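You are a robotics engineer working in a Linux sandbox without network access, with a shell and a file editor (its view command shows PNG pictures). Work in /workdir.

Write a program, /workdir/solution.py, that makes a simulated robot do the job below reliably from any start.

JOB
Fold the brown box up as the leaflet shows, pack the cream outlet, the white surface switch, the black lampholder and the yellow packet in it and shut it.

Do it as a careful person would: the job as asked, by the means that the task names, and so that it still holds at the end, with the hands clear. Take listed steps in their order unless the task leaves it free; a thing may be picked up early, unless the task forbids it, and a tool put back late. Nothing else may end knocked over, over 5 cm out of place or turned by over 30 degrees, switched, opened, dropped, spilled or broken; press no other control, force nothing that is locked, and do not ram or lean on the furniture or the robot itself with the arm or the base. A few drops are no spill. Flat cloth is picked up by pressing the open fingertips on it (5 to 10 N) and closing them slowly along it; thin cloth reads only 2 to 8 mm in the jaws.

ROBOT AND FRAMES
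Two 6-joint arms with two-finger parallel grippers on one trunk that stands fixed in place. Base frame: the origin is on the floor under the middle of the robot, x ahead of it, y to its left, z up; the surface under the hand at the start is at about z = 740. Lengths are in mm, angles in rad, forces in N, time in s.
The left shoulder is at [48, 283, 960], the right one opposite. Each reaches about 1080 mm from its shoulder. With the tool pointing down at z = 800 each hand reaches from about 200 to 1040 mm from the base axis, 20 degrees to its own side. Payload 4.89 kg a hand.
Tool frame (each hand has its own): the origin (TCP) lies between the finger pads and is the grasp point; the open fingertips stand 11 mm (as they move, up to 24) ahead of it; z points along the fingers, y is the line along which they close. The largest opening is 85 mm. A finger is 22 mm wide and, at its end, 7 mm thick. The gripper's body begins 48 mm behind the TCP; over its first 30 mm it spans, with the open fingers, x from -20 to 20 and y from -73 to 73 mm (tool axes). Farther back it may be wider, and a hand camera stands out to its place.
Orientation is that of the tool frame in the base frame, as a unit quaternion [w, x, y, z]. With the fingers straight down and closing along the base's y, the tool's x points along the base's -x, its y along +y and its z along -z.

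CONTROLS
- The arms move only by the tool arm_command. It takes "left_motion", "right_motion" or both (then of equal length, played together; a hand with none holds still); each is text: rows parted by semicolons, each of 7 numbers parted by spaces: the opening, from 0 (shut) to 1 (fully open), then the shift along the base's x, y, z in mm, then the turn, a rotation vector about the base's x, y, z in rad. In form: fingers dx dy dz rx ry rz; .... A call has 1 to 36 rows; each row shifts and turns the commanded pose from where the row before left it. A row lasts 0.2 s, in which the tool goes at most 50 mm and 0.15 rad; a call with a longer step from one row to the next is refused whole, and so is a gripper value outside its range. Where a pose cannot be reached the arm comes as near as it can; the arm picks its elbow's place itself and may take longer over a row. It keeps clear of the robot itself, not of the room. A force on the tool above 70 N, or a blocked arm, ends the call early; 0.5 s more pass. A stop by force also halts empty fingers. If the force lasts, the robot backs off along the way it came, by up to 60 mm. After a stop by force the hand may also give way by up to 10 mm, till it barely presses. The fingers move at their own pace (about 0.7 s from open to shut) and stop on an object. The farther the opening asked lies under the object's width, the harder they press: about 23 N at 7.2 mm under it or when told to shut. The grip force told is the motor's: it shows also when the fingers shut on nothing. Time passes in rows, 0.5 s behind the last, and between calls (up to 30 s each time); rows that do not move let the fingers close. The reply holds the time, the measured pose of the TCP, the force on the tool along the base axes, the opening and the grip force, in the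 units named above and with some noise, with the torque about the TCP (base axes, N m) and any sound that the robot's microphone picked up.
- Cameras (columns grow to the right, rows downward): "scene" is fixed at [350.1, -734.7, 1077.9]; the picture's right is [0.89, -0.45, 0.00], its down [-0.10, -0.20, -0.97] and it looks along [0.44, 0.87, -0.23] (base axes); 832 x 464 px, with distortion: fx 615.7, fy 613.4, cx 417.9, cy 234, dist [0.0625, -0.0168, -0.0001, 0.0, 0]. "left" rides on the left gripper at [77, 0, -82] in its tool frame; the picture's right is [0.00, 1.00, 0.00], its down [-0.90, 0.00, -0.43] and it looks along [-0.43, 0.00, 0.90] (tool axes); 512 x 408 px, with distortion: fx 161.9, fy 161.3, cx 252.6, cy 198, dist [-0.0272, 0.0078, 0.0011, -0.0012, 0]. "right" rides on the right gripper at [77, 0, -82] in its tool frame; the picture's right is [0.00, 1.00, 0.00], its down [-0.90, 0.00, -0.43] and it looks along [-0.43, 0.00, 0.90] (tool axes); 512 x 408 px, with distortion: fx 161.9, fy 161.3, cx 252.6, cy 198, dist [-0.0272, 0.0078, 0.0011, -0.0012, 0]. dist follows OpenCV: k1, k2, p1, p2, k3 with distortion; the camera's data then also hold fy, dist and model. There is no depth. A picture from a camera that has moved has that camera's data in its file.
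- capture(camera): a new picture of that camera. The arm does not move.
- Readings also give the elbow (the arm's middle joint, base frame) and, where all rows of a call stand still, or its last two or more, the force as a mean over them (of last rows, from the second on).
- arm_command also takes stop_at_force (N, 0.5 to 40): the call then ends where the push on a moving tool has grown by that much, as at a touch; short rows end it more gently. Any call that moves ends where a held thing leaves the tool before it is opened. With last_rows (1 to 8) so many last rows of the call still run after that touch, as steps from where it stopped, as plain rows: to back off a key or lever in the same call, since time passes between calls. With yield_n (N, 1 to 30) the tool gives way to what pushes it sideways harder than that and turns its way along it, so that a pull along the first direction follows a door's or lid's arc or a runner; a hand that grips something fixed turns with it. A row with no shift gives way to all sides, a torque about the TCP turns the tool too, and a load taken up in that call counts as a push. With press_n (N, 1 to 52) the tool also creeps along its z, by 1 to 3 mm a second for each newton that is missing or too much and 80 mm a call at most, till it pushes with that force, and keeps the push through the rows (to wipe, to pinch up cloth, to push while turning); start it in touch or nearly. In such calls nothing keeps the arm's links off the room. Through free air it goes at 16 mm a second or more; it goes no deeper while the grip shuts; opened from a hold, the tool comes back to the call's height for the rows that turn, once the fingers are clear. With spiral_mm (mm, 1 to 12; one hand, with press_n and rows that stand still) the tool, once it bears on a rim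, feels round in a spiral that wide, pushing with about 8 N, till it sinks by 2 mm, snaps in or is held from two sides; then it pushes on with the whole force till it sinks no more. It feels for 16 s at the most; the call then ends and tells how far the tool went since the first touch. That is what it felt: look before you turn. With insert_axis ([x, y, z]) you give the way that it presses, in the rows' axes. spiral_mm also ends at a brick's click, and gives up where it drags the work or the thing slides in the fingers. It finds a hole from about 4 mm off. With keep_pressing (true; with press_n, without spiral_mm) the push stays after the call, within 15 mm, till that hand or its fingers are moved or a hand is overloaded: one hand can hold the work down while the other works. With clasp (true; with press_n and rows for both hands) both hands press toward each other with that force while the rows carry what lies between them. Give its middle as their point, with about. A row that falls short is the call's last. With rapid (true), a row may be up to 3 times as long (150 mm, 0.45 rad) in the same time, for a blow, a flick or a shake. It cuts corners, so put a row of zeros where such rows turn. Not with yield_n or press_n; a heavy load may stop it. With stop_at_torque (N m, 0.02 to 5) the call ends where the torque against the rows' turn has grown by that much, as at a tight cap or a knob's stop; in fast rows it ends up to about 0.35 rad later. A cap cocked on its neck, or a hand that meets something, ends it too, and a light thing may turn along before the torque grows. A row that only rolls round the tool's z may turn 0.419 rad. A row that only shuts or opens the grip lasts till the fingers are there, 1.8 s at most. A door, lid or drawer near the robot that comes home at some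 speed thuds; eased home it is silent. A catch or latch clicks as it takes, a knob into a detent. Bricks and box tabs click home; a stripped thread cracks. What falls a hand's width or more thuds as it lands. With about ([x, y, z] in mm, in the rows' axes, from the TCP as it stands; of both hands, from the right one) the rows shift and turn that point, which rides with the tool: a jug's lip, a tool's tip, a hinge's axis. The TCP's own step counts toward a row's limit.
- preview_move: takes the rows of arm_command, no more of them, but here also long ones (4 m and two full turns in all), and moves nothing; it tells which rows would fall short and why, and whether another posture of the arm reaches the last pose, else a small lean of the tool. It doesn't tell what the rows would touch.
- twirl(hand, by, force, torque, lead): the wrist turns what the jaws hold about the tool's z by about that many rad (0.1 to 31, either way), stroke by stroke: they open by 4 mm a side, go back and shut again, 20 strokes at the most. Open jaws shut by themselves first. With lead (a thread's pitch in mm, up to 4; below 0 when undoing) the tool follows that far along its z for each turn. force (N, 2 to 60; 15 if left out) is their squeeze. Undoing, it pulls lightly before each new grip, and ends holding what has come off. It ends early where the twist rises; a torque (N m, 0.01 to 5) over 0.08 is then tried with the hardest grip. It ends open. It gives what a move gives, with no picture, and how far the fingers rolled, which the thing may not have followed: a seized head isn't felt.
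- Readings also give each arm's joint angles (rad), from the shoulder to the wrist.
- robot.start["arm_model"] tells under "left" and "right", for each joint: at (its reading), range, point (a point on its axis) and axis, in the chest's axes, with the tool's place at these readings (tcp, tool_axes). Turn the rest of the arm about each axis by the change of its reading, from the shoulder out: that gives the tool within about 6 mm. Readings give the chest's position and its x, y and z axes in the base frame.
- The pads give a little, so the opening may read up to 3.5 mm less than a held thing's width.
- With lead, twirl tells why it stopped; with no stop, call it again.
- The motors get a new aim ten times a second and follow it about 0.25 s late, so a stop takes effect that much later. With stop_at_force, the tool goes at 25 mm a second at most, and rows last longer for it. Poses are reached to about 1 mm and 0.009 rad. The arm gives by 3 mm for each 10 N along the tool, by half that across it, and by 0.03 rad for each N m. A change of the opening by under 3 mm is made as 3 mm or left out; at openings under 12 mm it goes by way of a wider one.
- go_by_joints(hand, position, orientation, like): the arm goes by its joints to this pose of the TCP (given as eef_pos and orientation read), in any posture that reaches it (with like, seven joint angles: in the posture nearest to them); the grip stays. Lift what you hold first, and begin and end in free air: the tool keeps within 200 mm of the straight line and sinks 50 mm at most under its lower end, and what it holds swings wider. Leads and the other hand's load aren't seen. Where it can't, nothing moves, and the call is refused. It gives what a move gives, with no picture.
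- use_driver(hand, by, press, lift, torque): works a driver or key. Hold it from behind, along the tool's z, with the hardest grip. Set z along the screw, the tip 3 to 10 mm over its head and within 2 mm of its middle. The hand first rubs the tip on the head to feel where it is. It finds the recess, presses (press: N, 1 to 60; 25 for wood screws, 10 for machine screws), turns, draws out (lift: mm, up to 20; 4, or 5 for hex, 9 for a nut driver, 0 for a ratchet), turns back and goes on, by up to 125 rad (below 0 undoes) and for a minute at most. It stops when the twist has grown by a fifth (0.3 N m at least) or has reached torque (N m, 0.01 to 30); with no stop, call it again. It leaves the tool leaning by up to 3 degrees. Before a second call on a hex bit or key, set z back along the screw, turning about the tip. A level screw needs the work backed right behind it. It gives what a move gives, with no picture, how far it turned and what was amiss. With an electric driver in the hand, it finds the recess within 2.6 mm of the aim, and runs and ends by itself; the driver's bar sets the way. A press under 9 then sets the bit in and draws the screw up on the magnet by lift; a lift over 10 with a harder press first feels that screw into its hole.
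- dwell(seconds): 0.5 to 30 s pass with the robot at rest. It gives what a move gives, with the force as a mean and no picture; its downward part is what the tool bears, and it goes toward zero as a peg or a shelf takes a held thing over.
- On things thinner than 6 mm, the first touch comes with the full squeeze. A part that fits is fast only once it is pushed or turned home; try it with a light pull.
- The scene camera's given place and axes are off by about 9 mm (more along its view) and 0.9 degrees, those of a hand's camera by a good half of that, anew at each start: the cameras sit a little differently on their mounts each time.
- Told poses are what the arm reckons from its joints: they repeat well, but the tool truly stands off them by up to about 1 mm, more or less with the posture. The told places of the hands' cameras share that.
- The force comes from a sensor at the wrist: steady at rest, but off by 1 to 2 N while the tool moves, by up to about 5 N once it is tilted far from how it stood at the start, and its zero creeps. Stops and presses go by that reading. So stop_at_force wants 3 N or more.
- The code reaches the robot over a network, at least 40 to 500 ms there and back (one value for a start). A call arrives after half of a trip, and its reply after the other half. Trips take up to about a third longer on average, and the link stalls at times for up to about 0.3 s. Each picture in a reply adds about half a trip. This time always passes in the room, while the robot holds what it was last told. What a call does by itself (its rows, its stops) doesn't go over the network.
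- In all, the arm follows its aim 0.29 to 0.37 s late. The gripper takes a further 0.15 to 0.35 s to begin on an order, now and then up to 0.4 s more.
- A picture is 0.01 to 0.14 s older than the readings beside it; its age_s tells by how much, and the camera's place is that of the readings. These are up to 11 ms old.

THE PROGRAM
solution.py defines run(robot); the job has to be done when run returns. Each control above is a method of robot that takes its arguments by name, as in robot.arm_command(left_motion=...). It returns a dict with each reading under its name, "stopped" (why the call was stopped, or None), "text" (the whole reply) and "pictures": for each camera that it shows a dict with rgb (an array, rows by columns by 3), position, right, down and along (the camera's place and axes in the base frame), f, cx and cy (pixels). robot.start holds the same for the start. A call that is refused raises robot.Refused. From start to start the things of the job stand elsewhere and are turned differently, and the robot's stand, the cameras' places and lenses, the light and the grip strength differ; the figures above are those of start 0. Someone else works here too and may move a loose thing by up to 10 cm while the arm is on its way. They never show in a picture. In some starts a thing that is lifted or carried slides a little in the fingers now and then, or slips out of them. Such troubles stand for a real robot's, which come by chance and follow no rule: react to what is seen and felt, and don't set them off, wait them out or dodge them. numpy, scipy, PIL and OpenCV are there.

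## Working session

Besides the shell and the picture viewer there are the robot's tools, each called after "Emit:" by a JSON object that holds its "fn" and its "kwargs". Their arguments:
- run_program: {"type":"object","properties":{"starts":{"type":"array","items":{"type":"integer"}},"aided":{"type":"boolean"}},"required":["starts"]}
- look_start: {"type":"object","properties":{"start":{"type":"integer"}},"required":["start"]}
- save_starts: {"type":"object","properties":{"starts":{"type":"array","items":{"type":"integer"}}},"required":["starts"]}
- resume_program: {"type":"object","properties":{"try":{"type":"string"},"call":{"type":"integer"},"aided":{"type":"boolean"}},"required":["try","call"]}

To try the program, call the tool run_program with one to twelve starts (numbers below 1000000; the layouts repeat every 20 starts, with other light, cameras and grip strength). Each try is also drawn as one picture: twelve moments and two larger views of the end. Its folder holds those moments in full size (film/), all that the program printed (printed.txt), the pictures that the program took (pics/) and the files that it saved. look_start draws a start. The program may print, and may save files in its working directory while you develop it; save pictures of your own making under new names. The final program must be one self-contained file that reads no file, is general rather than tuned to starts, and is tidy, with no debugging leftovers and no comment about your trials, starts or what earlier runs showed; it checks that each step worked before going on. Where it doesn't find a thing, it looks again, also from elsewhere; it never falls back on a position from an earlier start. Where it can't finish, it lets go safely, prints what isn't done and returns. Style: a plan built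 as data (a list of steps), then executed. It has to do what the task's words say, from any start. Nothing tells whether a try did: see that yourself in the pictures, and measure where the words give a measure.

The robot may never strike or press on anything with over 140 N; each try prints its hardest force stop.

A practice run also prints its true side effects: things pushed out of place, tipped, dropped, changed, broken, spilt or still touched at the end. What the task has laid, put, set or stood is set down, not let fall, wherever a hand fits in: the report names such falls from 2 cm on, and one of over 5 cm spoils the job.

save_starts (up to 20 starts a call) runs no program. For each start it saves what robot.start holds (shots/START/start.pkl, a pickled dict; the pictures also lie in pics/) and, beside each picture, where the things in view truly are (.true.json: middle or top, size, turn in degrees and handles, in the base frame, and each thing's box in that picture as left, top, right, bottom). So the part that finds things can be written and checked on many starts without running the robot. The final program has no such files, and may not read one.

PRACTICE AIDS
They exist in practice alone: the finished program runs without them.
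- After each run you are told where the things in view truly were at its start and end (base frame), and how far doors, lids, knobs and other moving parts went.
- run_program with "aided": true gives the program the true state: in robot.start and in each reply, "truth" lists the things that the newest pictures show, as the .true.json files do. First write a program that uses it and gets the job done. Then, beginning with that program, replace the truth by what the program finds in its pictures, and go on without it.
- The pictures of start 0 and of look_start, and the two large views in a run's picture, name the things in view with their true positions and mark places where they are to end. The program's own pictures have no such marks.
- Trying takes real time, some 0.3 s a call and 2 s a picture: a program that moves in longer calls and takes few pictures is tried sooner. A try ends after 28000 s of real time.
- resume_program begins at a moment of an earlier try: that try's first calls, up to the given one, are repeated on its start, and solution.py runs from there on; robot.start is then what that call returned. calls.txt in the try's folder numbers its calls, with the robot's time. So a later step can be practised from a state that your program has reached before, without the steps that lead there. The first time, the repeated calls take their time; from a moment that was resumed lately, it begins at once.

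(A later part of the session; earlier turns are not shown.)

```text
truly, at the end (base frame, mm): brown box middle [506.0, 174.0, 741.0], turned -80.0 degrees; brown box right lid wing middle [524.0, 90.0, 772.0], turned to 91.6 degrees (shut 90.0, open 0.0); brown box left lid wing middle [493.0, 260.0, 772.0], turned to 90.1 degrees (shut 90.0, open 0.0); brown box right side middle [523.0, 84.0, 766.0], turned to 89.2 degrees (shut 90.0, open 0.0); brown box left side middle [490.0, 265.0, 766.0], turned to 89.2 degrees (shut 90.0, open 0.0); brown box wall top middle [429.0, 160.0, 791.0], turned to 86.3 degrees (shut 90.0, open 0.0); brown box lid middle [511.0, 175.0, 791.0], turned to 90.3 degrees (shut 90.0, open 0.0); brown box lid flap middle [436.0, 162.0, 770.0], turned to 89.7 degrees (shut 90.0, open 0.0); brown box inner wall middle [433.0, 161.0, 767.0], turned to 92.8 degrees (shut 90.0, open 0.0); brown box front wall middle [426.0, 160.0, 766.0], turned to 89.4 degrees (shut 90.0, open 0.0); small black board middle [625.0, -82.0, 745.0], turned 99.0 degrees; brown box back wall middle [587.0, 189.0, 766.0], turned to 89.6 degrees (shut 90.0, open 0.0)
truly, parts that move: brown box left side turns from 90 (shut) to 0 (open) degrees: 0 at the start, 0 to 133.4 on the way, 89.2 at the end; brown box left back ear turns from 90 (shut) to 0 (open) degrees: 0 at the start, 0 to 158.5 on the way, 89.6 at the end; brown box left front ear turns from 90 (shut) to 0 (open) degrees: -0 at the start, -0 to 157.2 on the way, 89.6 at the end; brown box back wall turns from 90 (shut) to 0 (open) degrees: -0 at the start, -0 to 90.5 on the way, 89.6 at the end; brown box left lid wing turns from 90 (shut) to 0 (open) degrees: 0 at the start, 0 to 155.5 on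 the way, 90.1 at the end; brown box front wall turns from 90 (shut) to 0 (open) degrees: -0 at the start, -0 to 92.3 on the way, 89.4 at the end; brown box wall top turns from 90 (shut) to 0 (open) degrees: -0 at the start, -0.1 to 92.3 on the way, 86.3 at the end; brown box lid turns from 90 (shut) to 0 (open) degrees: -0 at the start, -0 to 90.3 on the way, 90.3 at the end
done: raise the right side
done: raise the left side
done: turn in the left ears
done: turn in the right ears
done: raise the front wall
done: roll in the inner wall
done: raise the back wall
done: lay the lid down
done: fold the flap
done: fold the left wing
done: fold the right wing
done: stand the lid up
done: pack the cream outlet
done: pack the white surface switch
done: pack the black lampholder
done: pack the yellow packet
done: shut the lid

start 806: the program ran to its end; ended at 1445 s after 679 calls; force stops 0; side effects: none; picture: runs/105_start806/film.png
truly, at the start (base frame, mm): brown box middle [572.0, 191.0, 741.0], turned -83.0 degrees; cream outlet middle [442.0, -70.0, 765.0], turned 24.0 degrees; brown box inside top [574.0, 191.0, 743.0], turned -83.0 degrees; white surface switch middle [526.0, -33.0, 763.0], turned 24.0 degrees; black lampholder middle [484.0, -166.0, 766.0], turned 24.0 degrees; yellow packet middle [568.0, -129.0, 761.0], turned 24.0 degrees; card box leaflet middle [789.0, -197.0, 873.0], turned -85.0 degrees; small black board middle [503.0, -98.0, 745.0], turned 24.0 degrees; brown box front wall middle [467.0, 178.0, 741.0], turned to -0.0 degrees (shut 90.0, open 0.0); brown box wall top middle [439.0, 175.0, 741.0], turned to -0.0 degrees (shut 90.0, open 0.0); brown box left side middle [559.0, 306.0, 741.0], turned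 to 0.0 degrees (shut 90.0, open 0.0); brown box inner wall middle [412.0, 172.0, 741.0], turned to -0.0 degrees (shut 90.0, open 0.0); brown box left front ear middle [452.0, 293.0, 741.0], turned to -0.0 degrees (shut 90.0, open 0.0); brown box right side middle [586.0, 75.0, 741.0], turned to 0.0 degrees (shut 90.0, open 0.0); brown box right front ear middle [479.0, 63.0, 741.0], turned to -0.0 degrees (shut 90.0, open 0.0); brown box back wall middle [678.0, 203.0, 741.0], turned to -0.0 degrees (shut 90.0, open 0.0)
truly, at the end (base frame, mm): brown box middle [532.0, 226.0, 741.0], turned -97.0 degrees; brown box left lid wing middle [544.0, 312.0, 771.0], turned to 89.8 degrees (shut 90.0, open 0.0); brown box right lid wing middle [524.0, 141.0, 772.0], turned to 94.2 degrees (shut 90.0, open 0.0); brown box right side middle [521.0, 135.0, 766.0], turned to 89.2 degrees (shut 90.0, open 0.0); brown box left side middle [543.0, 317.0, 766.0], turned to 89.2 degrees (shut 90.0, open 0.0); brown box wall top middle [454.0, 235.0, 791.0], turned to 88.9 degrees (shut 90.0, open 0.0); brown box lid middle [537.0, 225.0, 790.0], turned to 90.5 degrees (shut 90.0, open 0.0); brown box lid flap middle [461.0, 234.0, 770.0], turned to 89.5 degrees (shut 90.0, open 0.0); brown box front wall middle [451.0, 235.0, 766.0], turned to 89.4 degrees (shut 90.0, open 0.0); small black board middle [503.0, -98.0, 745.0], turned 24.0 degrees; brown box back wall middle [613.0, 216.0, 766.0], turned to 89.6 degrees (shut 90.0, open 0.0); blue work t-shirt middle [873.0, 524.0, 790.0], its own corners (two of the hem, then the upper outer ends) [[972.0, 481.0, 746.0], [940.0, 499.0, 745.0], [971.0, 564.0, 774.0], [970.0, 549.0, 748.0]], the middle of its top edge [815.0, 546.0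, 822.0], 12% lying open
truly, parts that move: brown box front wall turns from 90 (shut) to 0 (open) degrees: -0 at the start, -0 to 92.1 on the way, 89.4 at the end; brown box wall top turns from 90 (shut) to 0 (open) degrees: -0 at the start, -0.6 to 97.2 on the way, 88.9 at the end; brown box left side turns from 90 (shut) to 0 (open) degrees: 0 at the start, 0 to 133.7 on the way, 89.2 at the end; brown box inner wall turns from 90 (shut) to 0 (open) degrees: -0 at the start, -1.1 to 108.4 on the way, 90.3 at the end; brown box left front ear turns from 90 (shut) to 0 (open) degrees: -0 at the start, -0 to 155.7 on the way, 89.6 at the end; brown box right side turns from 90 (shut) to 0 (open) degrees: 0 at the start, 0 to 134.1 on the way, 89.2 at the end; brown box right front ear turns from 90 (shut) to 0 (open) degrees: -0 at the start, -0 to 155.1 on the way, 89.6 at the end; brown box back wall turns from 90 (shut) to 0 (open) degrees: -0 at the start, -0 to 90.5 on the way, 89.6 at the end
done: raise the right side
done: raise the left side
done: turn in the left ears
done: turn in the right ears
done: raise the front wall
done: roll in the inner wall
done: raise the back wall
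done: lay the lid down
done: fold the flap
done: fold the left wing
done: fold the right wing
done: stand the lid up
done: pack the cream outlet
done: pack the white surface switch
done: pack the black lampholder
done: pack the yellow packet
done: shut the lid

start 807: the program ran to its end; ended at 1459 s after 649 calls; force stops 0; side effects: none; picture: runs/105_start807/film.png
truly, at the start (base frame, mm): brown box middle [503.0, 207.0, 741.0], turned -81.0 degrees; cream outlet middle [558.0, -167.0, 765.0], turned -159.0 degrees; brown box inside top [505.0, 207.0, 743.0], turned -81.0 degrees; white surface switch middle [472.0, -200.0, 763.0], turned -159.0 degrees; black lampholder middle [521.0, -69.0, 766.0], turned -159.0 degrees; yellow packet middle [435.0, -102.0, 761.0], turned -159.0 degrees; brown box left lid wing middle [694.0, 344.0, 741.0], turned to 0.0 degrees (shut 90.0, open 0.0); brown box lid middle [708.0, 239.0, 741.0], turned to -0.0 degrees (shut 90.0, open 0.0); brown box left back ear middle [589.0, 338.0, 741.0], turned to 0.0 degrees (shut 90.0, open 0.0); brown box back wall middle [608.0, 223.0, 741.0], turned to -0.0 degrees (shut 90.0, open 0.0); brown box lid flap middle [803.0, 254.0, 741.0], turned to -0.0 degrees (shut 90.0, open 0.0); card box leaflet middle [824.0, -172.0, 873.0], turned -100.0 degrees; brown box right lid wing middle [727.0, 135.0, 741.0], turned to 0.0 degrees (shut 90.0, open 0.0); brown box left side middle [485.0, 321.0, 741.0], turned to 0.0 degrees (shut 90.0, open 0.0); brown box right back ear middle [626.0, 109.0, 741.0], turned to 0.0 degrees (shut 90.0, open 0.0); blue work t-shirt middle [873.0, 524.0, 790.0], its own corners (two of the hem, then the upper outer ends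) [[972.0, 481.0, 746.0], [940.0, 499.0, 745.0], [971.0, 564.0, 774.0], [970.0, 549.0, 748.0]], the middle of its top edge [815.0, 546.0, 822.0], 12% lying open
truly, at the end (base frame, mm): brown box middle [446.0, 128.0, 741.0], turned -79.0 degrees; brown box left lid wing middle [432.0, 214.0, 771.0], turned to 90.3 degrees (shut 90.0, open 0.0); brown box right lid wing middle [464.0, 44.0, 771.0], turned to 92.8 degrees (shut 90.0, open 0.0); brown box left side middle [428.0, 218.0, 766.0], turned to 89.2 degrees (shut 90.0, open 0.0); brown box right side middle [463.0, 38.0, 766.0], turned to 89.2 degrees (shut 90.0, open 0.0); brown box left front ear middle [357.0, 174.0, 766.0], turned to 89.6 degrees (shut 90.0, open 0.0); brown box wall top middle [368.0, 113.0, 791.0], turned to 89.2 degrees (shut 90.0, open 0.0); brown box lid middle [451.0, 129.0, 790.0], turned to 90.9 degrees (shut 90.0, open 0.0); brown box lid flap middle [376.0, 114.0, 770.0], turned to 89.1 degrees (shut 90.0, open 0.0); small black board middle [499.0, -137.0, 745.0], turned -159.0 degrees; brown box front wall middle [365.0, 112.0, 766.0], turned to 89.4 degrees (shut 90.0, open 0.0); brown box back wall middle [526.0, 143.0, 766.0], turned to 89.2 degrees (shut 90.0, open 0.0); card box leaflet middle [824.0, -172.0, 873.0], turned -100.0 degrees
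truly, parts that move: brown box left lid wing turns from 90 (shut) to 0 (open) degrees: 0 at the start, 0 to 156.5 on the way, 90.3 at the end; brown box lid turns from 90 (shut) to 0 (open) degrees: -0 at the start, -0.1 to 90.9 on the way, 90.9 at the end; brown box left back ear turns from 90 (shut) to 0 (open) degrees: 0 at the start, 0 to 155 on the way, 89.5 at the end; brown box back wall turns from 90 (shut) to 0 (open) degrees: -0 at the start, -0 to 90.5 on the way, 89.2 at the end; brown box lid flap turns from 90 (shut) to 0 (open) degrees: -0 at the start, -1.3 to 114.4 on the way, 89.1 at the end; brown box right lid wing turns from 90 (shut) to 0 (open) degrees: 0 at the start, 0 to 155.2 on the way, 92.8 at the end; brown box left side turns from 90 (shut) to 0 (open) degrees: 0 at the start, 0 to 133.4 on the way, 89.2 at the end; brown box right back ear turns from 90 (shut) to 0 (open) degrees: 0 at the start, 0 to 158.6 on the way, 90.1 at the end
done: raise the right side
done: raise the left side
done: turn in the left ears
done: turn in the right ears
done: raise the front wall
done: roll in the inner wall
done: raise the back wall
done: lay the lid down
done: fold the flap
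done: fold the left wing
done: fold the right wing
done: stand the lid up
done: pack the cream outlet
done: pack the white surface switch
done: pack the black lampholder
done: pack the yellow packet
done: shut the lid

start 808: the program ran to its end; ended at 1467 s after 650 calls; force stops 0; side effects: none; picture: runs/105_start808/film.png
truly, at the start (base frame, mm): brown box middle [671.0, 130.0, 741.0], turned -100.0 degrees; cream outlet middle [648.0, -156.0, 765.0], turned -49.0 degrees; brown box inside top [672.0, 130.0, 743.0], turned -100.0 degrees; white surface switch middle [708.0, -226.0, 763.0], turned -49.0 degrees; black lampholder middle [569.0, -226.0, 766.0], turned -49.0 degrees; yellow packet middle [629.0, -295.0, 761.0], turned -49.0 degrees; brown box left side middle [691.0, 244.0, 741.0], turned to 0.0 degrees (shut 90.0, open 0.0); brown box back wall middle [775.0, 111.0, 741.0], turned to -0.0 degrees (shut 90.0, open 0.0); brown box left back ear middle [795.0, 225.0, 741.0], turned to 0.0 degrees (shut 90.0, open 0.0); brown box front wall middle [566.0, 149.0, 741.0], turned to -0.0 degrees (shut 90.0, open 0.0); brown box left front ear middle [586.0, 263.0, 741.0], turned to -0.0 degrees (shut 90.0, open 0.0); brown box wall top middle [539.0, 154.0, 741.0], turned to -0.0 degrees (shut 90.0, open 0.0); brown box right side middle [650.0, 16.0, 741.0], turned to 0.0 degrees (shut 90.0, open 0.0); brown box inner wall middle [512.0, 159.0, 741.0], turned to -0.0 degrees (shut 90.0, open 0.0); brown box right back ear middle [754.0, -3.0, 741.0], turned to 0.0 degrees (shut 90.0, open 0.0); brown box lid middle [875.0, 93.0, 741.0], turned to -0.0 degrees (shut 90.0, open 0.0)
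truly, at the end (base frame, mm): brown box middle [570.0, 24.0, 741.0], turned -73.0 degrees; brown box right lid wing middle [598.0, -57.0, 772.0], turned to 93.3 degrees (shut 90.0, open 0.0); brown box left lid wing middle [546.0, 108.0, 771.0], turned to 89.6 degrees (shut 90.0, open 0.0); brown box right side middle [597.0, -63.0, 766.0], turned to 89.2 degrees (shut 90.0, open 0.0); brown box left side middle [543.0, 112.0, 766.0], turned to 89.2 degrees (shut 90.0, open 0.0); brown box wall top middle [495.0, 1.0, 791.0], turned to 89.2 degrees (shut 90.0, open 0.0); brown box lid middle [575.0, 26.0, 790.0], turned to 90.7 degrees (shut 90.0, open 0.0); small black board middle [640.0, -223.0, 745.0], turned -49.0 degrees; brown box lid flap middle [502.0, 3.0, 770.0], turned to 89.3 degrees (shut 90.0, open 0.0); brown box front wall middle [492.0, 0.0, 766.0], turned to 89.4 degrees (shut 90.0, open 0.0); brown box back wall middle [648.0, 49.0, 766.0], turned to 89.4 degrees (shut 90.0, open 0.0)
truly, parts that move: brown box left side turns from 90 (shut) to 0 (open) degrees: 0 at the start, 0 to 134.2 on the way, 89.2 at the end; brown box back wall turns from 90 (shut) to 0 (open) degrees: -0 at the start, -0 to 90.5 on the way, 89.4 at the end; brown box left back ear turns from 90 (shut) to 0 (open) degrees: 0 at the start, -0.1 to 156.5 on the way, 89.5 at the end; brown box front wall turns from 90 (shut) to 0 (open) degrees: -0 at the start, -0 to 91.5 on the way, 89.4 at the end; brown box left front ear turns from 90 (shut) to 0 (open) degrees: -0 at the start, -0.1 to 154.8 on the way, 89.6 at the end; brown box wall top turns from 90 (shut) to 0 (open) degrees: -0 at the start, -0 to 97 on the way, 89.2 at the end; brown box right side turns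 from 90 (shut) to 0 (open) degrees: 0 at the start, 0 to 131.6 on the way, 89.2 at the end; brown box inner wall turns from 90 (shut) to 0 (open) degrees: -0 at the start, -0.5 to 108.9 on the way, 89.9 at the end
done: raise the right side
done: raise the left side
done: turn in the left ears
done: turn in the right ears
done: raise the front wall
done: roll in the inner wall
done: raise the back wall
done: lay the lid down
done: fold the flap
done: fold the left wing
done: fold the right wing
done: stand the lid up
done: pack the cream outlet
done: pack the white surface switch
done: pack the black lampholder
done: pack the yellow packet
done: shut the lid

start 809: the program ran to its end; ended at 1600 s after 660 calls; force stops 0; side effects: none; picture: runs/105_start809/film.png
truly, at the start (base frame, mm): brown box middle [683.0, 151.0, 741.0], turned -120.0 degrees; cream outlet middle [712.0, -235.0, 765.0], turned 168.0 degrees; brown box inside top [685.0, 150.0, 743.0], turned -120.0 degrees; white surface switch middle [622.0, -216.0, 763.0], turned 168.0 degrees; black lampholder middle [734.0, -132.0, 766.0], turned 168.0 degrees; yellow packet middle [644.0, -113.0, 761.0], turned 168.0 degrees; small black board middle [678.0, -177.0, 745.0], turned 168.0 degrees; brown box front wall middle [591.0, 204.0, 741.0], turned to -0.0 degrees (shut 90.0, open 0.0); brown box wall top middle [567.0, 218.0, 741.0], turned to -0.0 degrees (shut 90.0, open 0.0); brown box inner wall middle [543.0, 231.0, 741.0], turned to -0.0 degrees (shut 90.0, open 0.0); brown box right front ear middle [532.0, 104.0, 741.0], turned to -0.0 degrees (shut 90.0, open 0.0); brown box left front ear middle [648.0, 305.0, 741.0], turned to -0.0 degrees (shut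 90.0, open 0.0); brown box right side middle [625.0, 50.0, 741.0], turned to 0.0 degrees (shut 90.0, open 0.0); brown box left side middle [741.0, 251.0, 741.0], turned to 0.0 degrees (shut 90.0, open 0.0); card box leaflet middle [974.0, -299.0, 873.0], turned -98.0 degrees; brown box back wall middle [775.0, 98.0, 741.0], turned to -0.0 degrees (shut 90.0, open 0.0)
truly, at the end (base frame, mm): brown box middle [548.0, 84.0, 741.0], turned -82.0 degrees; brown box left lid wing middle [538.0, 171.0, 772.0], turned to 89.7 degrees (shut 90.0, open 0.0); brown box right lid wing middle [561.0, -1.0, 772.0], turned to 92.0 degrees (shut 90.0, open 0.0); brown box left side middle [535.0, 175.0, 766.0], turned to 89.2 degrees (shut 90.0, open 0.0); brown box right side middle [560.0, -7.0, 766.0], turned to 89.2 degrees (shut 90.0, open 0.0); brown box wall top middle [470.0, 74.0, 791.0], turned to 89.0 degrees (shut 90.0, open 0.0); brown box lid middle [553.0, 85.0, 790.0], turned to 90.5 degrees (shut 90.0, open 0.0); brown box lid flap middle [477.0, 75.0, 770.0], turned to 89.6 degrees (shut 90.0, open 0.0); brown box front wall middle [467.0, 73.0, 766.0], turned to 89.4 degrees (shut 90.0, open 0.0); brown box back wall middle [629.0, 95.0, 766.0], turned to 89.6 degrees (shut 90.0, open 0.0); small black board middle [678.0, -177.0, 745.0], turned 168.0 degrees
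truly, parts that move: brown box front wall turns from 90 (shut) to 0 (open) degrees: -0 at the start, -0 to 91.9 on the way, 89.4 at the end; brown box wall top turns from 90 (shut) to 0 (open) degrees: -0 at the start, -0 to 96.4 on the way, 89 at the end; brown box inner wall turns from 90 (shut) to 0 (open) degrees: -0 at the start, -0 to 109 on the way, 90.2 at the end; brown box right front ear turns from 90 (shut) to 0 (open) degrees: -0 at the start, -0 to 155.3 on the way, 89.6 at the end; brown box left front ear turns from 90 (shut) to 0 (open) degrees: -0 at the start, -0.5 to 154.5 on the way, 89.6 at the end; brown box right side turns from 90 (shut) to 0 (open) degrees: 0 at the start, 0 to 131.3 on the way, 89.2 at the end; brown box left side turns from 90 (shut) to 0 (open) degrees: 0 at the start, 0 to 134.4 on the way, 89.2 at the end; brown box back wall turns from 90 (shut) to 0 (open) degrees: -0 at the start, -0 to 90.5 on the way, 89.6 at the end
done: raise the right side
done: raise the left side
done: turn in the left ears
done: turn in the right ears
done: raise the front wall
done: roll in the inner wall
done: raise the back wall
done: lay the lid down
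done: fold the flap
done: fold the left wing
done: fold the right wing
done: stand the lid up
done: pack the cream outlet
the white surface switch has slipped out of the jaws
done: pack the white surface switch
done: pack the black lampholder
done: pack the yellow packet
done: shut the lid

start 810: the program ran to its end; ended at 1591 s after 758 calls; force stops 0; side effects: none; picture: runs/105_start810/film.png
truly, at the start (base frame, mm): brown box middle [678.0, 210.0, 741.0], turned -88.0 degrees; cream outlet middle [756.0, -19.0, 765.0], turned -80.0 degrees; brown box inside top [680.0, 210.0, 743.0], turned -88.0 degrees; white surface switch middle [773.0, -109.0, 763.0], turned -80.0 degrees; black lampholder middle [653.0, -37.0, 766.0], turned -80.0 degrees; yellow packet middle [669.0, -128.0, 761.0], turned -80.0 degrees; brown box left side middle [673.0, 326.0, 741.0], turned to 0.0 degrees (shut 90.0, open 0.0); brown box left back ear middle [779.0, 330.0, 741.0], turned to 0.0 degrees (shut 90.0, open 0.0); brown box left front ear middle [566.0, 321.0, 741.0], turned to -0.0 degrees (shut 90.0, open 0.0); brown box back wall middle [784.0, 214.0, 741.0], turned to -0.0 degrees (shut 90.0, open 0.0); brown box front wall middle [572.0, 205.0, 741.0], turned to -0.0 degrees (shut 90.0, open 0.0); brown box wall top middle [544.0, 204.0, 741.0], turned to -0.0 degrees (shut 90.0, open 0.0); brown box inner wall middle [516.0, 203.0, 741.0], turned to -0.0 degrees (shut 90.0, open 0.0); small black board middle [715.0, -72.0, 745.0], turned -80.0 degrees; brown box right side middle [683.0, 94.0, 741.0], turned to 0.0 degrees (shut 90.0, open 0.0); brown box left lid wing middle [884.0, 324.0, 741.0], turned to 0.0 degrees (shut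 90.0, open 0.0)
truly, at the end (base frame, mm): brown box middle [597.0, 192.0, 741.0], turned -86.0 degrees; brown box left lid wing middle [594.0, 279.0, 771.0], turned to 90.3 degrees (shut 90.0, open 0.0); brown box right lid wing middle [606.0, 105.0, 771.0], turned to 90.0 degrees (shut 90.0, open 0.0); brown box left side middle [591.0, 284.0, 766.0], turned to 89.2 degrees (shut 90.0, open 0.0); brown box right side middle [604.0, 100.0, 766.0], turned to 89.2 degrees (shut 90.0, open 0.0); brown box left front ear middle [515.0, 249.0, 766.0], turned to 89.6 degrees (shut 90.0, open 0.0); brown box wall top middle [519.0, 187.0, 791.0], turned to 87.7 degrees (shut 90.0, open 0.0); brown box lid middle [603.0, 192.0, 790.0], turned to 90.6 degrees (shut 90.0, open 0.0); brown box lid flap middle [527.0, 187.0, 770.0], turned to 89.5 degrees (shut 90.0, open 0.0); brown box inner wall middle [523.0, 187.0, 767.0], turned to 91.5 degrees (shut 90.0, open 0.0); brown box front wall middle [516.0, 186.0, 766.0], turned to 89.4 degrees (shut 90.0, open 0.0); brown box back wall middle [679.0, 198.0, 766.0], turned to 89.5 degrees (shut 90.0, open 0.0); small black board middle [715.0, -72.0, 745.0], turned -80.0 degrees
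truly, parts that move: brown box left side turns from 90 (shut) to 0 (open) degrees: 0 at the start, 0 to 134 on the way, 89.2 at the end; brown box left back ear turns from 90 (shut) to 0 (open) degrees: 0 at the start, 0 to 157.5 on the way, 89.6 at the end; brown box left front ear turns from 90 (shut) to 0 (open) degrees: -0 at the start, -0 to 155.9 on the way, 89.6 at the end; brown box back wall turns from 90 (shut) to 0 (open) degrees: -0 at the start, -0 to 90.5 on the way, 89.5 at the end; brown box front wall turns from 90 (shut) to 0 (open) degrees: -0 at the start, -0 to 92.2 on the way, 89.4 at the end; brown box wall top turns from 90 (shut) to 0 (open) degrees: -0 at the start, -0.4 to 97.2 on the way, 87.7 at the end; brown box inner wall turns from 90 (shut) to 0 (open) degrees: -0 at the start, -0.9 to 108.1 on the way, 91.5 at the end; brown box right side turns from 90 (shut) to 0 (open) degrees: 0 at the start, 0 to 133.1 on the way, 89.2 at the end
done: raise the right side
done: raise the left side
done: turn in the left ears
done: turn in the right ears
done: raise the front wall
done: roll in the inner wall
done: raise the back wall
done: lay the lid down
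done: fold the flap
done: fold the left wing
done: fold the right wing
done: stand the lid up
done: pack the cream outlet
done: pack the white surface switch
done: pack the black lampholder
done: pack the yellow packet
done: shut the lid

start 811: the program ran to its end; ended at 1554 s after 677 calls; force stops 0; side effects: none; picture: runs/105_start811/film.png
truly, at the start (base frame, mm): brown box middle [685.0, 244.0, 741.0], turned 30.0 degrees; cream outlet middle [532.0, -76.0, 765.0], turned 8.0 degrees; brown box inside top [684.0, 245.0, 743.0], turned 30.0 degrees; white surface switch middle [624.0, -64.0, 763.0], turned 8.0 degrees; black lampholder middle [546.0, -180.0, 766.0], turned 8.0 degrees; yellow packet middle [637.0, -168.0, 761.0], turned 8.0 degrees; brown box left side middle [584.0, 186.0, 741.0], turned to 0.0 degrees (shut 90.0, open 0.0); brown box left back ear middle [532.0, 278.0, 741.0], turned to 0.0 degrees (shut 90.0, open 0.0); small black board middle [584.0, -119.0, 745.0], turned 8.0 degrees; brown box left front ear middle [638.0, 93.0, 741.0], turned to -0.0 degrees (shut 90.0, open 0.0); brown box back wall middle [632.0, 336.0, 741.0], turned to -0.0 degrees (shut 90.0, open 0.0); brown box left lid wing middle [488.0, 373.0, 741.0], turned to 0.0 degrees (shut 90.0, open 0.0); brown box front wall middle [738.0, 152.0, 741.0], turned to -0.0 degrees (shut 90.0, open 0.0); brown box wall top middle [752.0, 127.0, 741.0], turned to -0.0 degrees (shut 90.0, open 0.0); card box leaflet middle [919.0, -188.0, 873.0], turned -108.0 degrees; brown box inner wall middle [765.0, 104.0, 741.0], turned to -0.0 degrees (shut 90.0, open 0.0)
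truly, at the end (base frame, mm): brown box middle [556.0, 161.0, 741.0], turned -79.0 degrees; brown box left lid wing middle [542.0, 246.0, 772.0], turned to 90.3 degrees (shut 90.0, open 0.0); brown box right lid wing middle [576.0, 77.0, 772.0], turned to 92.6 degrees (shut 90.0, open 0.0); brown box left side middle [538.0, 251.0, 766.0], turned to 89.2 degrees (shut 90.0, open 0.0); brown box right side middle [574.0, 70.0, 766.0], turned to 89.2 degrees (shut 90.0, open 0.0); brown box wall top middle [479.0, 145.0, 791.0], turned to 89.1 degrees (shut 90.0, open 0.0); brown box lid middle [562.0, 162.0, 790.0], turned to 91.6 degrees (shut 90.0, open 0.0); brown box lid flap middle [487.0, 147.0, 770.0], turned to 88.2 degrees (shut 90.0, open 0.0); small black board middle [584.0, -120.0, 745.0], turned 7.0 degrees; brown box front wall middle [476.0, 145.0, 766.0], turned to 89.4 degrees (shut 90.0, open 0.0); brown box back wall middle [637.0, 177.0, 766.0], turned to 88.4 degrees (shut 90.0, open 0.0)
truly, parts that move: brown box left side turns from 90 (shut) to 0 (open) degrees: 0 at the start, 0 to 134.5 on the way, 89.2 at the end; brown box left back ear turns from 90 (shut) to 0 (open) degrees: 0 at the start, -0.7 to 157.7 on the way, 89.5 at the end; brown box left front ear turns from 90 (shut) to 0 (open) degrees: -0 at the start, -0.7 to 154.3 on the way, 89.6 at the end; brown box back wall turns from 90 (shut) to 0 (open) degrees: -0 at the start, -0 to 90.5 on the way, 88.4 at the end; brown box left lid wing turns from 90 (shut) to 0 (open) degrees: 0 at the start, 0 to 156.1 on the way, 90.3 at the end; brown box front wall turns from 90 (shut) to 0 (open) degrees: -0 at the start, -0 to 92 on the way, 89.4 at the end; brown box wall top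 turns from 90 (shut) to 0 (open) degrees: -0 at the start, -0.3 to 97 on the way, 89.1 at the end; brown box inner wall turns from 90 (shut) to 0 (open) degrees: -0 at the start, -0.8 to 108.3 on the way, 90.1 at the end
done: raise the right side
done: raise the left side
done: turn in the left ears
done: turn in the right ears
done: raise the front wall
done: roll in the inner wall
done: raise the back wall
done: lay the lid down
done: fold the flap
done: fold the left wing
done: fold the right wing
done: stand the lid up
done: pack the cream outlet
done: pack the white surface switch
done: pack the black lampholder
done: pack the yellow packet
done: shut the lid
```

```bash
cd /workdir && ls runs | tail -20 && wc -l src/* solution.py && cat src/g_job.py
```

```text
101_start714
101_start717
102_start700
102_start705
102_start707
102_start717
103_start90562
104_start123403
105_start41821
105_start801
105_start802
105_start803
105_start804
105_start805
105_start806
105_start807
105_start808
105_start809
105_start810
105_start811
   149 src/a_model.py
   199 src/b_vision.py
   120 src/c_items.py
   164 src/d_arms.py
   139 src/e_room.py
   499 src/f_steps.py
   239 src/g_job.py
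  1509 solution.py
  3018 total


# -------------------------------------------------------------------------------- carrying it out

ATTEMPTS = 5


def one_by_one(move, first):
    """Moves one hand, then the other, and the first again in case the other arm was in its way."""
    with suppress(Failed):
        move(first)
    move(OTHER[first])
    move(first)


class Job:
    """Carries out the plan and keeps track of the box."""

    def __init__(self, robot):
        self.robot, self.arms = robot, Arms(robot)
        self.mounts = {hand: np.zeros(len(MOUNT_SPREAD)) for hand in HANDS}
        self.box = self.board = self.room = None
        self.loaded, self.homes = False, {}

    def view(self, hand):
        return View(hand, self.robot.capture(camera=hand)["pictures"][hand], self.mounts[hand])

    def keep(self, box):
        self.box, self.arms.place = box, place_of(box)

    def survey(self):
        """Finds the blank, calibrates the hand cameras on it and maps what stands round it."""
        arms = self.arms
        arms.travel(**{hand: arms.at(hand, z=HIGH) for hand in HANDS})
        for y in (30, 130, -70):
            views = []
            for x in (720, 470):
                arms.travel(**{hand: Pose(x, y + 200 * s, HIGH, width=OPEN) for hand, s in SIDE.items()})
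                views += map(self.view, HANDS)
            place = place_of(search_box(views[::2], {}, grid([600], [200], [0, 90, 180, 270]), 240, 45))
            middle, close = lay((40, 0), place), []
            for hand, s in SIDE.items():
                away = middle - ARM_BASE[hand]
                x, y = ARM_BASE[hand] + away * min(1, 850 / np.linalg.norm(away))
                arms.go(OTHER[hand], Pose(470, middle[1] - s * 350, HIGH, width=OPEN))
                for roll, z in ((0, 240), (-90, 160), (90, 160), (0, 100)):
                    arms.go(hand, Pose(x + 20 * cos(roll), y + 20 * sin(roll), z, roll, width=OPEN))
                    close.append(self.view(hand))
                arms.go(hand, Pose(470, middle[1] + s * 350, HIGH, width=OPEN))
            if self.calibrate(views + close, place):
                self.board = find_board(views[1::2])[1]
                self.room = Room(views + close, self.box, self.board)
                return
        raise Failed("the blank is not to be seen")

    def calibrate(self, views, place):
        """Fits the blank and the cameras' mounts to the views. Returns whether that worked.
        At a glance the blank looks the same end for end, so both ways round are tried."""
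        for start in (place, (*lay((138, 0), place), wrap(place[2] + 180))):
            box, _, count = fit_box(views, dict(zip(PLACE, start)), {"x": 20, "y": 20, "heading": 5},
                                    (14, 9, 4, 2, 2), calibrate=True)
            if count > 1700:
                self.keep(box)
                return True
            for mount in self.mounts.values():
                mount[:] = 0
        return False

    def locate(self, views, box, hinges=()):
        """Measures the place of a box that is thought to be as given, and searches for it if it is
        not there. The named hinges may have any angle and are measured too. None if nothing fits."""
        spread = {name: 15 if name in hinges else 4 for name in box} | {"x": 8, "y": 8, "heading": 3}
        for lost in (False, True):
            found = box = search_box(views, box, [place_of(box)], 120, 40) if lost else box
            if hinges:
                found = best_angles(views, box, hinges)
                rough = fit_box(views, found, spread, (9, 4))[0]
                found = best_angles(views, box | {name: rough[name] for name in PLACE}, hinges)
            found, error, count = fit_box(views, found, spread)
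            if count > 40 and conflict(views, found) < 0.02 and max(error[name] for name in PLACE) < 2:
                return box | {name: found[name] for name in box if name in (*PLACE, *hinges, "back wall", "lid")}
        return None

    def look(self, box, hinges=(), views=()):
        """Measures the box from where the hands are, or else from higher up."""
        arms = self.arms
        for rise in (0, 70, 70):
            if rise:
                views = ()
                arms.travel(**{hand: arms.at(hand, z=arms.at(hand).z + rise) for hand in HANDS})
            found = self.locate([*views, *map(self.view, HANDS)], box, hinges)
            if found:
                return found
        raise Failed("the box is not to be seen")

    def follow_box(self):
        """Looks whether the box is still in its place. Returns True if it has been moved."""
        box = self.look(self.box)
        moved = effort(place_of(box), self.arms.place) > 8
        if moved:
            self.keep(box)
        return moved

    def slide(self, goal):
        """Slides the box under two fingertips. They can only turn it while it moves, so they stir."""
        arms, start = self.arms, self.arms.place
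        arms.go("left", Pose(0, 0, TRAVEL, width=OPEN), Pose(0, 0, 65, width=OPEN))
        arms.touch("left", Pose(0, 0, 12, width=OPEN), 8, 5)
        shift, swing = lay(goal[:2] - start[:2], (0, 0, -start[2])), goal[2] - start[2]
        rounds = np.ceil(max(abs(swing) - np.linalg.norm(shift) / 10, 0) / 5)
        way = []
        for t in np.linspace(0, 1, 2 + 10 * int(rounds)):
            radius = 9 * min(1, 3 * rounds * t, 3 * rounds * (1 - t))
            x, y = 1.08 * t * shift + lay((radius, 0), (0, 0, 360 * rounds * t))
            way.append(Pose(x, y, CARD - 4, 1.08 * t * swing, width=OPEN))
        arms.push("left", way[0], step=3, still=1)
        arms.push("left", *way[1:], step=10, swing=1.2, still=1)
        arms.go("left", arms.at("left", z=TRAVEL))
        self.keep(self.box | dict(zip(PLACE, goal)))
        arms.go("left", Pose(40, 0, 170, width=OPEN))
        self.keep(self.look(self.box))

    def make_room(self, steps):
        """Slides the box to where the next steps have room, unless the first one has room as it is."""
        arms, room = self.arms, self.room
        if self.loaded or room.step_margin(steps[0], self.box, arms.place) > -1:
            return
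        goal, served = room.station(steps, self.box)
        arms.go("right", arms.from_base(Pose(min(goal[0], self.box["x"]), min(goal[1], self.box["y"]) - 280, 230)))
        for _ in range(10):
            self.slide(room.next_place(self.box, goal))
            shapes = shapes_before(served, self.box)
            margin = min(room.step_margin(step, box, arms.place) for step, box in zip(served, shapes))
            if margin > 3 or effort(arms.place, goal) < 6:
                return
        if room.step_margin(steps[0], self.box, arms.place) < -10:
            raise Failed("the box does not slide to where there is room")

    def withdraw(self, hand, lookout):
        """Lifts a hand and takes it, on its own side, to where it sees the box."""
        arms, s = self.arms, SIDE[hand]
        arms.let_go(hand)
        up = arms.at(hand, z=max(arms.at(hand).z, TRAVEL))
        arms.go(hand, up, up._replace(y=s * max(s * up.y, s * lookout.y)), lookout)

    def pin(self, step, force=35):
        """Pins the box with one hand, brings the working hand above its work and measures the box.
        The working arm reaches out last, for it would meet the other's wrist while that is up."""
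        arms, hand, other, pin = self.arms, step.hand, OTHER[step.hand], step.hold[0]
        ready = step.work[0]._replace(z=max(TRAVEL, arms.at(hand).z))
        aside = ready._replace(y=SIDE[hand] * max(130, abs(ready.y)))
        arms.travel(**{hand: aside._replace(x=pin.x), other: pin._replace(y=SIDE[other] * 120, z=TRAVEL)})
        arms.go(other, pin._replace(z=TRAVEL), pin._replace(z=pin.z + 62))
        arms.press(other, pin, force, keep_pressing=True)
        arms.go(hand, aside, ready)
        before, on_lid = arms.place, pin.x > 131
        tipped = {"bottom": self.box.get("back wall", 0), "back wall": 0, "lid": 0} if on_lid else {}
        box = self.locate([self.view(hand) for hand in HANDS], self.box | tipped)
        if not box:
            raise Failed("the box is not to be seen")
        self.keep(self.box | {name: box[name] for name in PLACE} if on_lid else box)
        if effort(before, arms.place) > 15:
            raise Failed("the box has been moved")

    def viewpoints(self):
        """Places over the board and the box from which the things are looked for."""
        return [*self.board[:2] + [(30, 0), (30, 110), (-70, 60), (-70, -60), (30, -110)], self.arms.place[:2]]

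    def view_over(self, hand, place, z=150, roll=0):
        self.arms.go(hand, self.arms.at(hand, z=z), self.arms.from_base(Pose(*place, z, roll, width=OPEN)))
        return self.view(hand)

    def reach_for(self, hand, item, places, within):
        """Looks for a thing round each of the places and brings the open hand over it, till it is seen
        to lie where the hand came for. Returns the pose to grasp it in, or None if it is not found."""
        arms = self.arms
        for place in places:
            seen = spot_item(self.view_over(hand, place), item, place, within)
            for _ in range(4):
                if seen is None or seen.x < self.room.edge:
                    break
                aimed = seen
                arms.go(hand, *[arms.from_base(aimed._replace(z=z, width=OPEN)) for z in (arms.at(hand).z, HOVER)])
                seen = spot_item(self.view(hand), item, aimed[:2], 130)
                if seen and np.hypot(seen.x - aimed.x, seen.y - aimed.y) < 10:
                    return arms.from_base(seen._replace(roll=aimed.roll + wrap(seen.roll - aimed.roll, item.period)))
        return None

    def is_packed(self, hand, item):
        arms = self.arms
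        arms.go(hand, arms.at(hand, z=max(HOVER, arms.at(hand).z)), Pose(*item.slot, HOVER, width=OPEN))
        close = self.view(hand)
        self.follow_box()
        return any(spot_item(view, item, arms.place[:2], 90) for view in (close, self.view(hand)))

    def inspect(self, step):
        """Looks at the box and tells whether the step has had its effect."""
        if step.item:
            return self.is_packed(step.hand, step.item)
        one_by_one(lambda hand: self.withdraw(hand, lookouts(hand, *step.look)[0]), step.hand)
        views = [self.view(hand) for hand in HANDS]
        self.arms.travel(**{hand: lookouts(hand, *step.look)[1] for hand in HANDS})
        seen = self.look(folded(self.box, step), step.folds, views)
        done = all(fold.least <= seen[name] <= fold.most for name, fold in step.folds.items())
        self.keep(seen | step.sets if done else self.box | {name: seen[name] for name in (*PLACE, *step.folds)})
        return done

    def perform(self, steps):
        """Does the first of the steps, again if need be, until it is seen to be done."""
        step = steps[0]
        for _ in range(ATTEMPTS):
            self.make_room(steps)
            self.loaded |= step.item is not None
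            try:
                step.action(self, step)
            except Failed as trouble:
                print(f"{step.name}: {trouble}")
            if self.inspect(step):
                return
        raise Failed(f"{ATTEMPTS} attempts to {step.name} have failed")

    def lift_clear(self, hand):
        self.arms.let_go(hand)
        self.arms.go(hand, self.arms.at(hand, z=250))


def run(robot):
    job, steps = Job(robot), list(PLAN)
    try:
        job.survey()
        while steps:
            job.perform(steps)
            print("done:", steps.pop(0).name)
    except (Failed, robot.Refused) as trouble:
        print(f"stopped: {trouble}\nnot done: " + ", ".join(step.name for step in steps))
    try:
        one_by_one(job.lift_clear, "left")
    except (Failed, robot.Refused) as trouble:
        print(f"the hands are not clear: {trouble}")
```

```bash
cd /workdir && cat runs/105_start41821/printed.txt && tail -80 runs/105_start41821/calls.txt | cut -c1-200 && ls runs/105_start41821/pics | tail -40
```

```text
done: raise the right side
done: raise the left side
done: turn in the left ears
done: turn in the right ears
done: raise the front wall
done: roll in the inner wall
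done: raise the back wall
done: lay the lid down
done: fold the flap
done: fold the left wing
done: fold the right wing
done: stand the lid up
done: pack the cream outlet
done: pack the white surface switch
done: pack the black lampholder
done: pack the yellow packet
shut the lid: the box is not to be seen
shut the lid: the box is not to be seen
shut the lid: the box is not to be seen
shut the lid: the box is not to be seen
shut the lid: the box is not to be seen
stopped: 5 attempts to shut the lid have failed
not done: shut the lid
645 1371.8 s arm_command
646 1375.5 s arm_command
647 1376.6 s arm_command
648 1377.6 s arm_command
649 1379.3 s arm_command
650 1381.5 s arm_command
651 1381.5 s capture
652 1381.7 s capture
653 1383.1 s arm_command
654 1383.1 s capture
655 1383.2 s capture
656 1389.2 s arm_command
657 1393.0 s arm_command
658 1394.3 s arm_command
659 1395.5 s arm_command
660 1398.4 s arm_command
661 1400.8 s arm_command
662 1402.8 s arm_command
663 1405.1 s arm_command
664 1406.7 s arm_command
665 1406.7 s capture
666 1406.8 s capture
667 1410.7 s arm_command
668 1414.4 s arm_command
669 1415.5 s arm_command
670 1416.4 s arm_command
671 1418.2 s arm_command
672 1420.4 s arm_command
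673 1420.4 s capture
674 1420.6 s capture
675 1422.0 s arm_command
676 1422.0 s capture
677 1422.1 s capture
678 1427.9 s arm_command
679 1431.6 s arm_command
680 1433.0 s arm_command
681 1434.1 s arm_command
682 1437.1 s arm_command
683 1439.3 s arm_command
684 1441.3 s arm_command
685 1443.6 s arm_command
686 1446.1 s arm_command
687 1446.2 s capture
688 1446.3 s capture
689 1451.1 s arm_command
690 1454.9 s arm_command
691 1456.0 s arm_command
692 1456.9 s arm_command
693 1458.7 s arm_command
694 1460.8 s arm_command
695 1460.9 s capture
696 1461.0 s capture
697 1462.5 s arm_command
698 1462.5 s capture
699 1462.7 s capture
700 1468.5 s arm_command
701 1472.3 s arm_command
702 1473.6 s arm_command
703 1474.8 s arm_command
704 1477.8 s arm_command
705 1479.7 s arm_command
706 1481.7 s arm_command
707 1484.0 s arm_command
708 1486.5 s arm_command
709 1486.6 s capture
710 1486.7 s capture
711 1490.2 s arm_command
712 1494.0 s arm_command
713 1495.1 s arm_command
714 1496.0 s arm_command
715 1497.8 s arm_command
716 1499.9 s arm_command
717 1501.1 s arm_command
718 1501.1 s capture
719 1501.3 s capture
720 1502.7 s arm_command
721 1502.7 s capture
722 1502.8 s capture
723 1508.8 s arm_command
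724 1510.3 s arm_command
711_left.json
711_left.png
712_right.json
712_right.png
723_left.json
723_left.png
724_right.json
724_right.png
731_left.json
731_left.png
732_right.json
732_right.png
734_left.json
734_left.png
735_right.json
735_right.png
745_left.json
745_left.png
746_right.json
746_right.png
753_left.json
753_left.png
754_right.json
754_right.png
757_left.json
757_left.png
758_right.json
758_right.png
768_left.json
768_left.png
769_right.json
769_right.png
777_left.json
777_left.png
778_right.json
778_right.png
780_left.json
780_left.png
781_right.json
781_right.png
```

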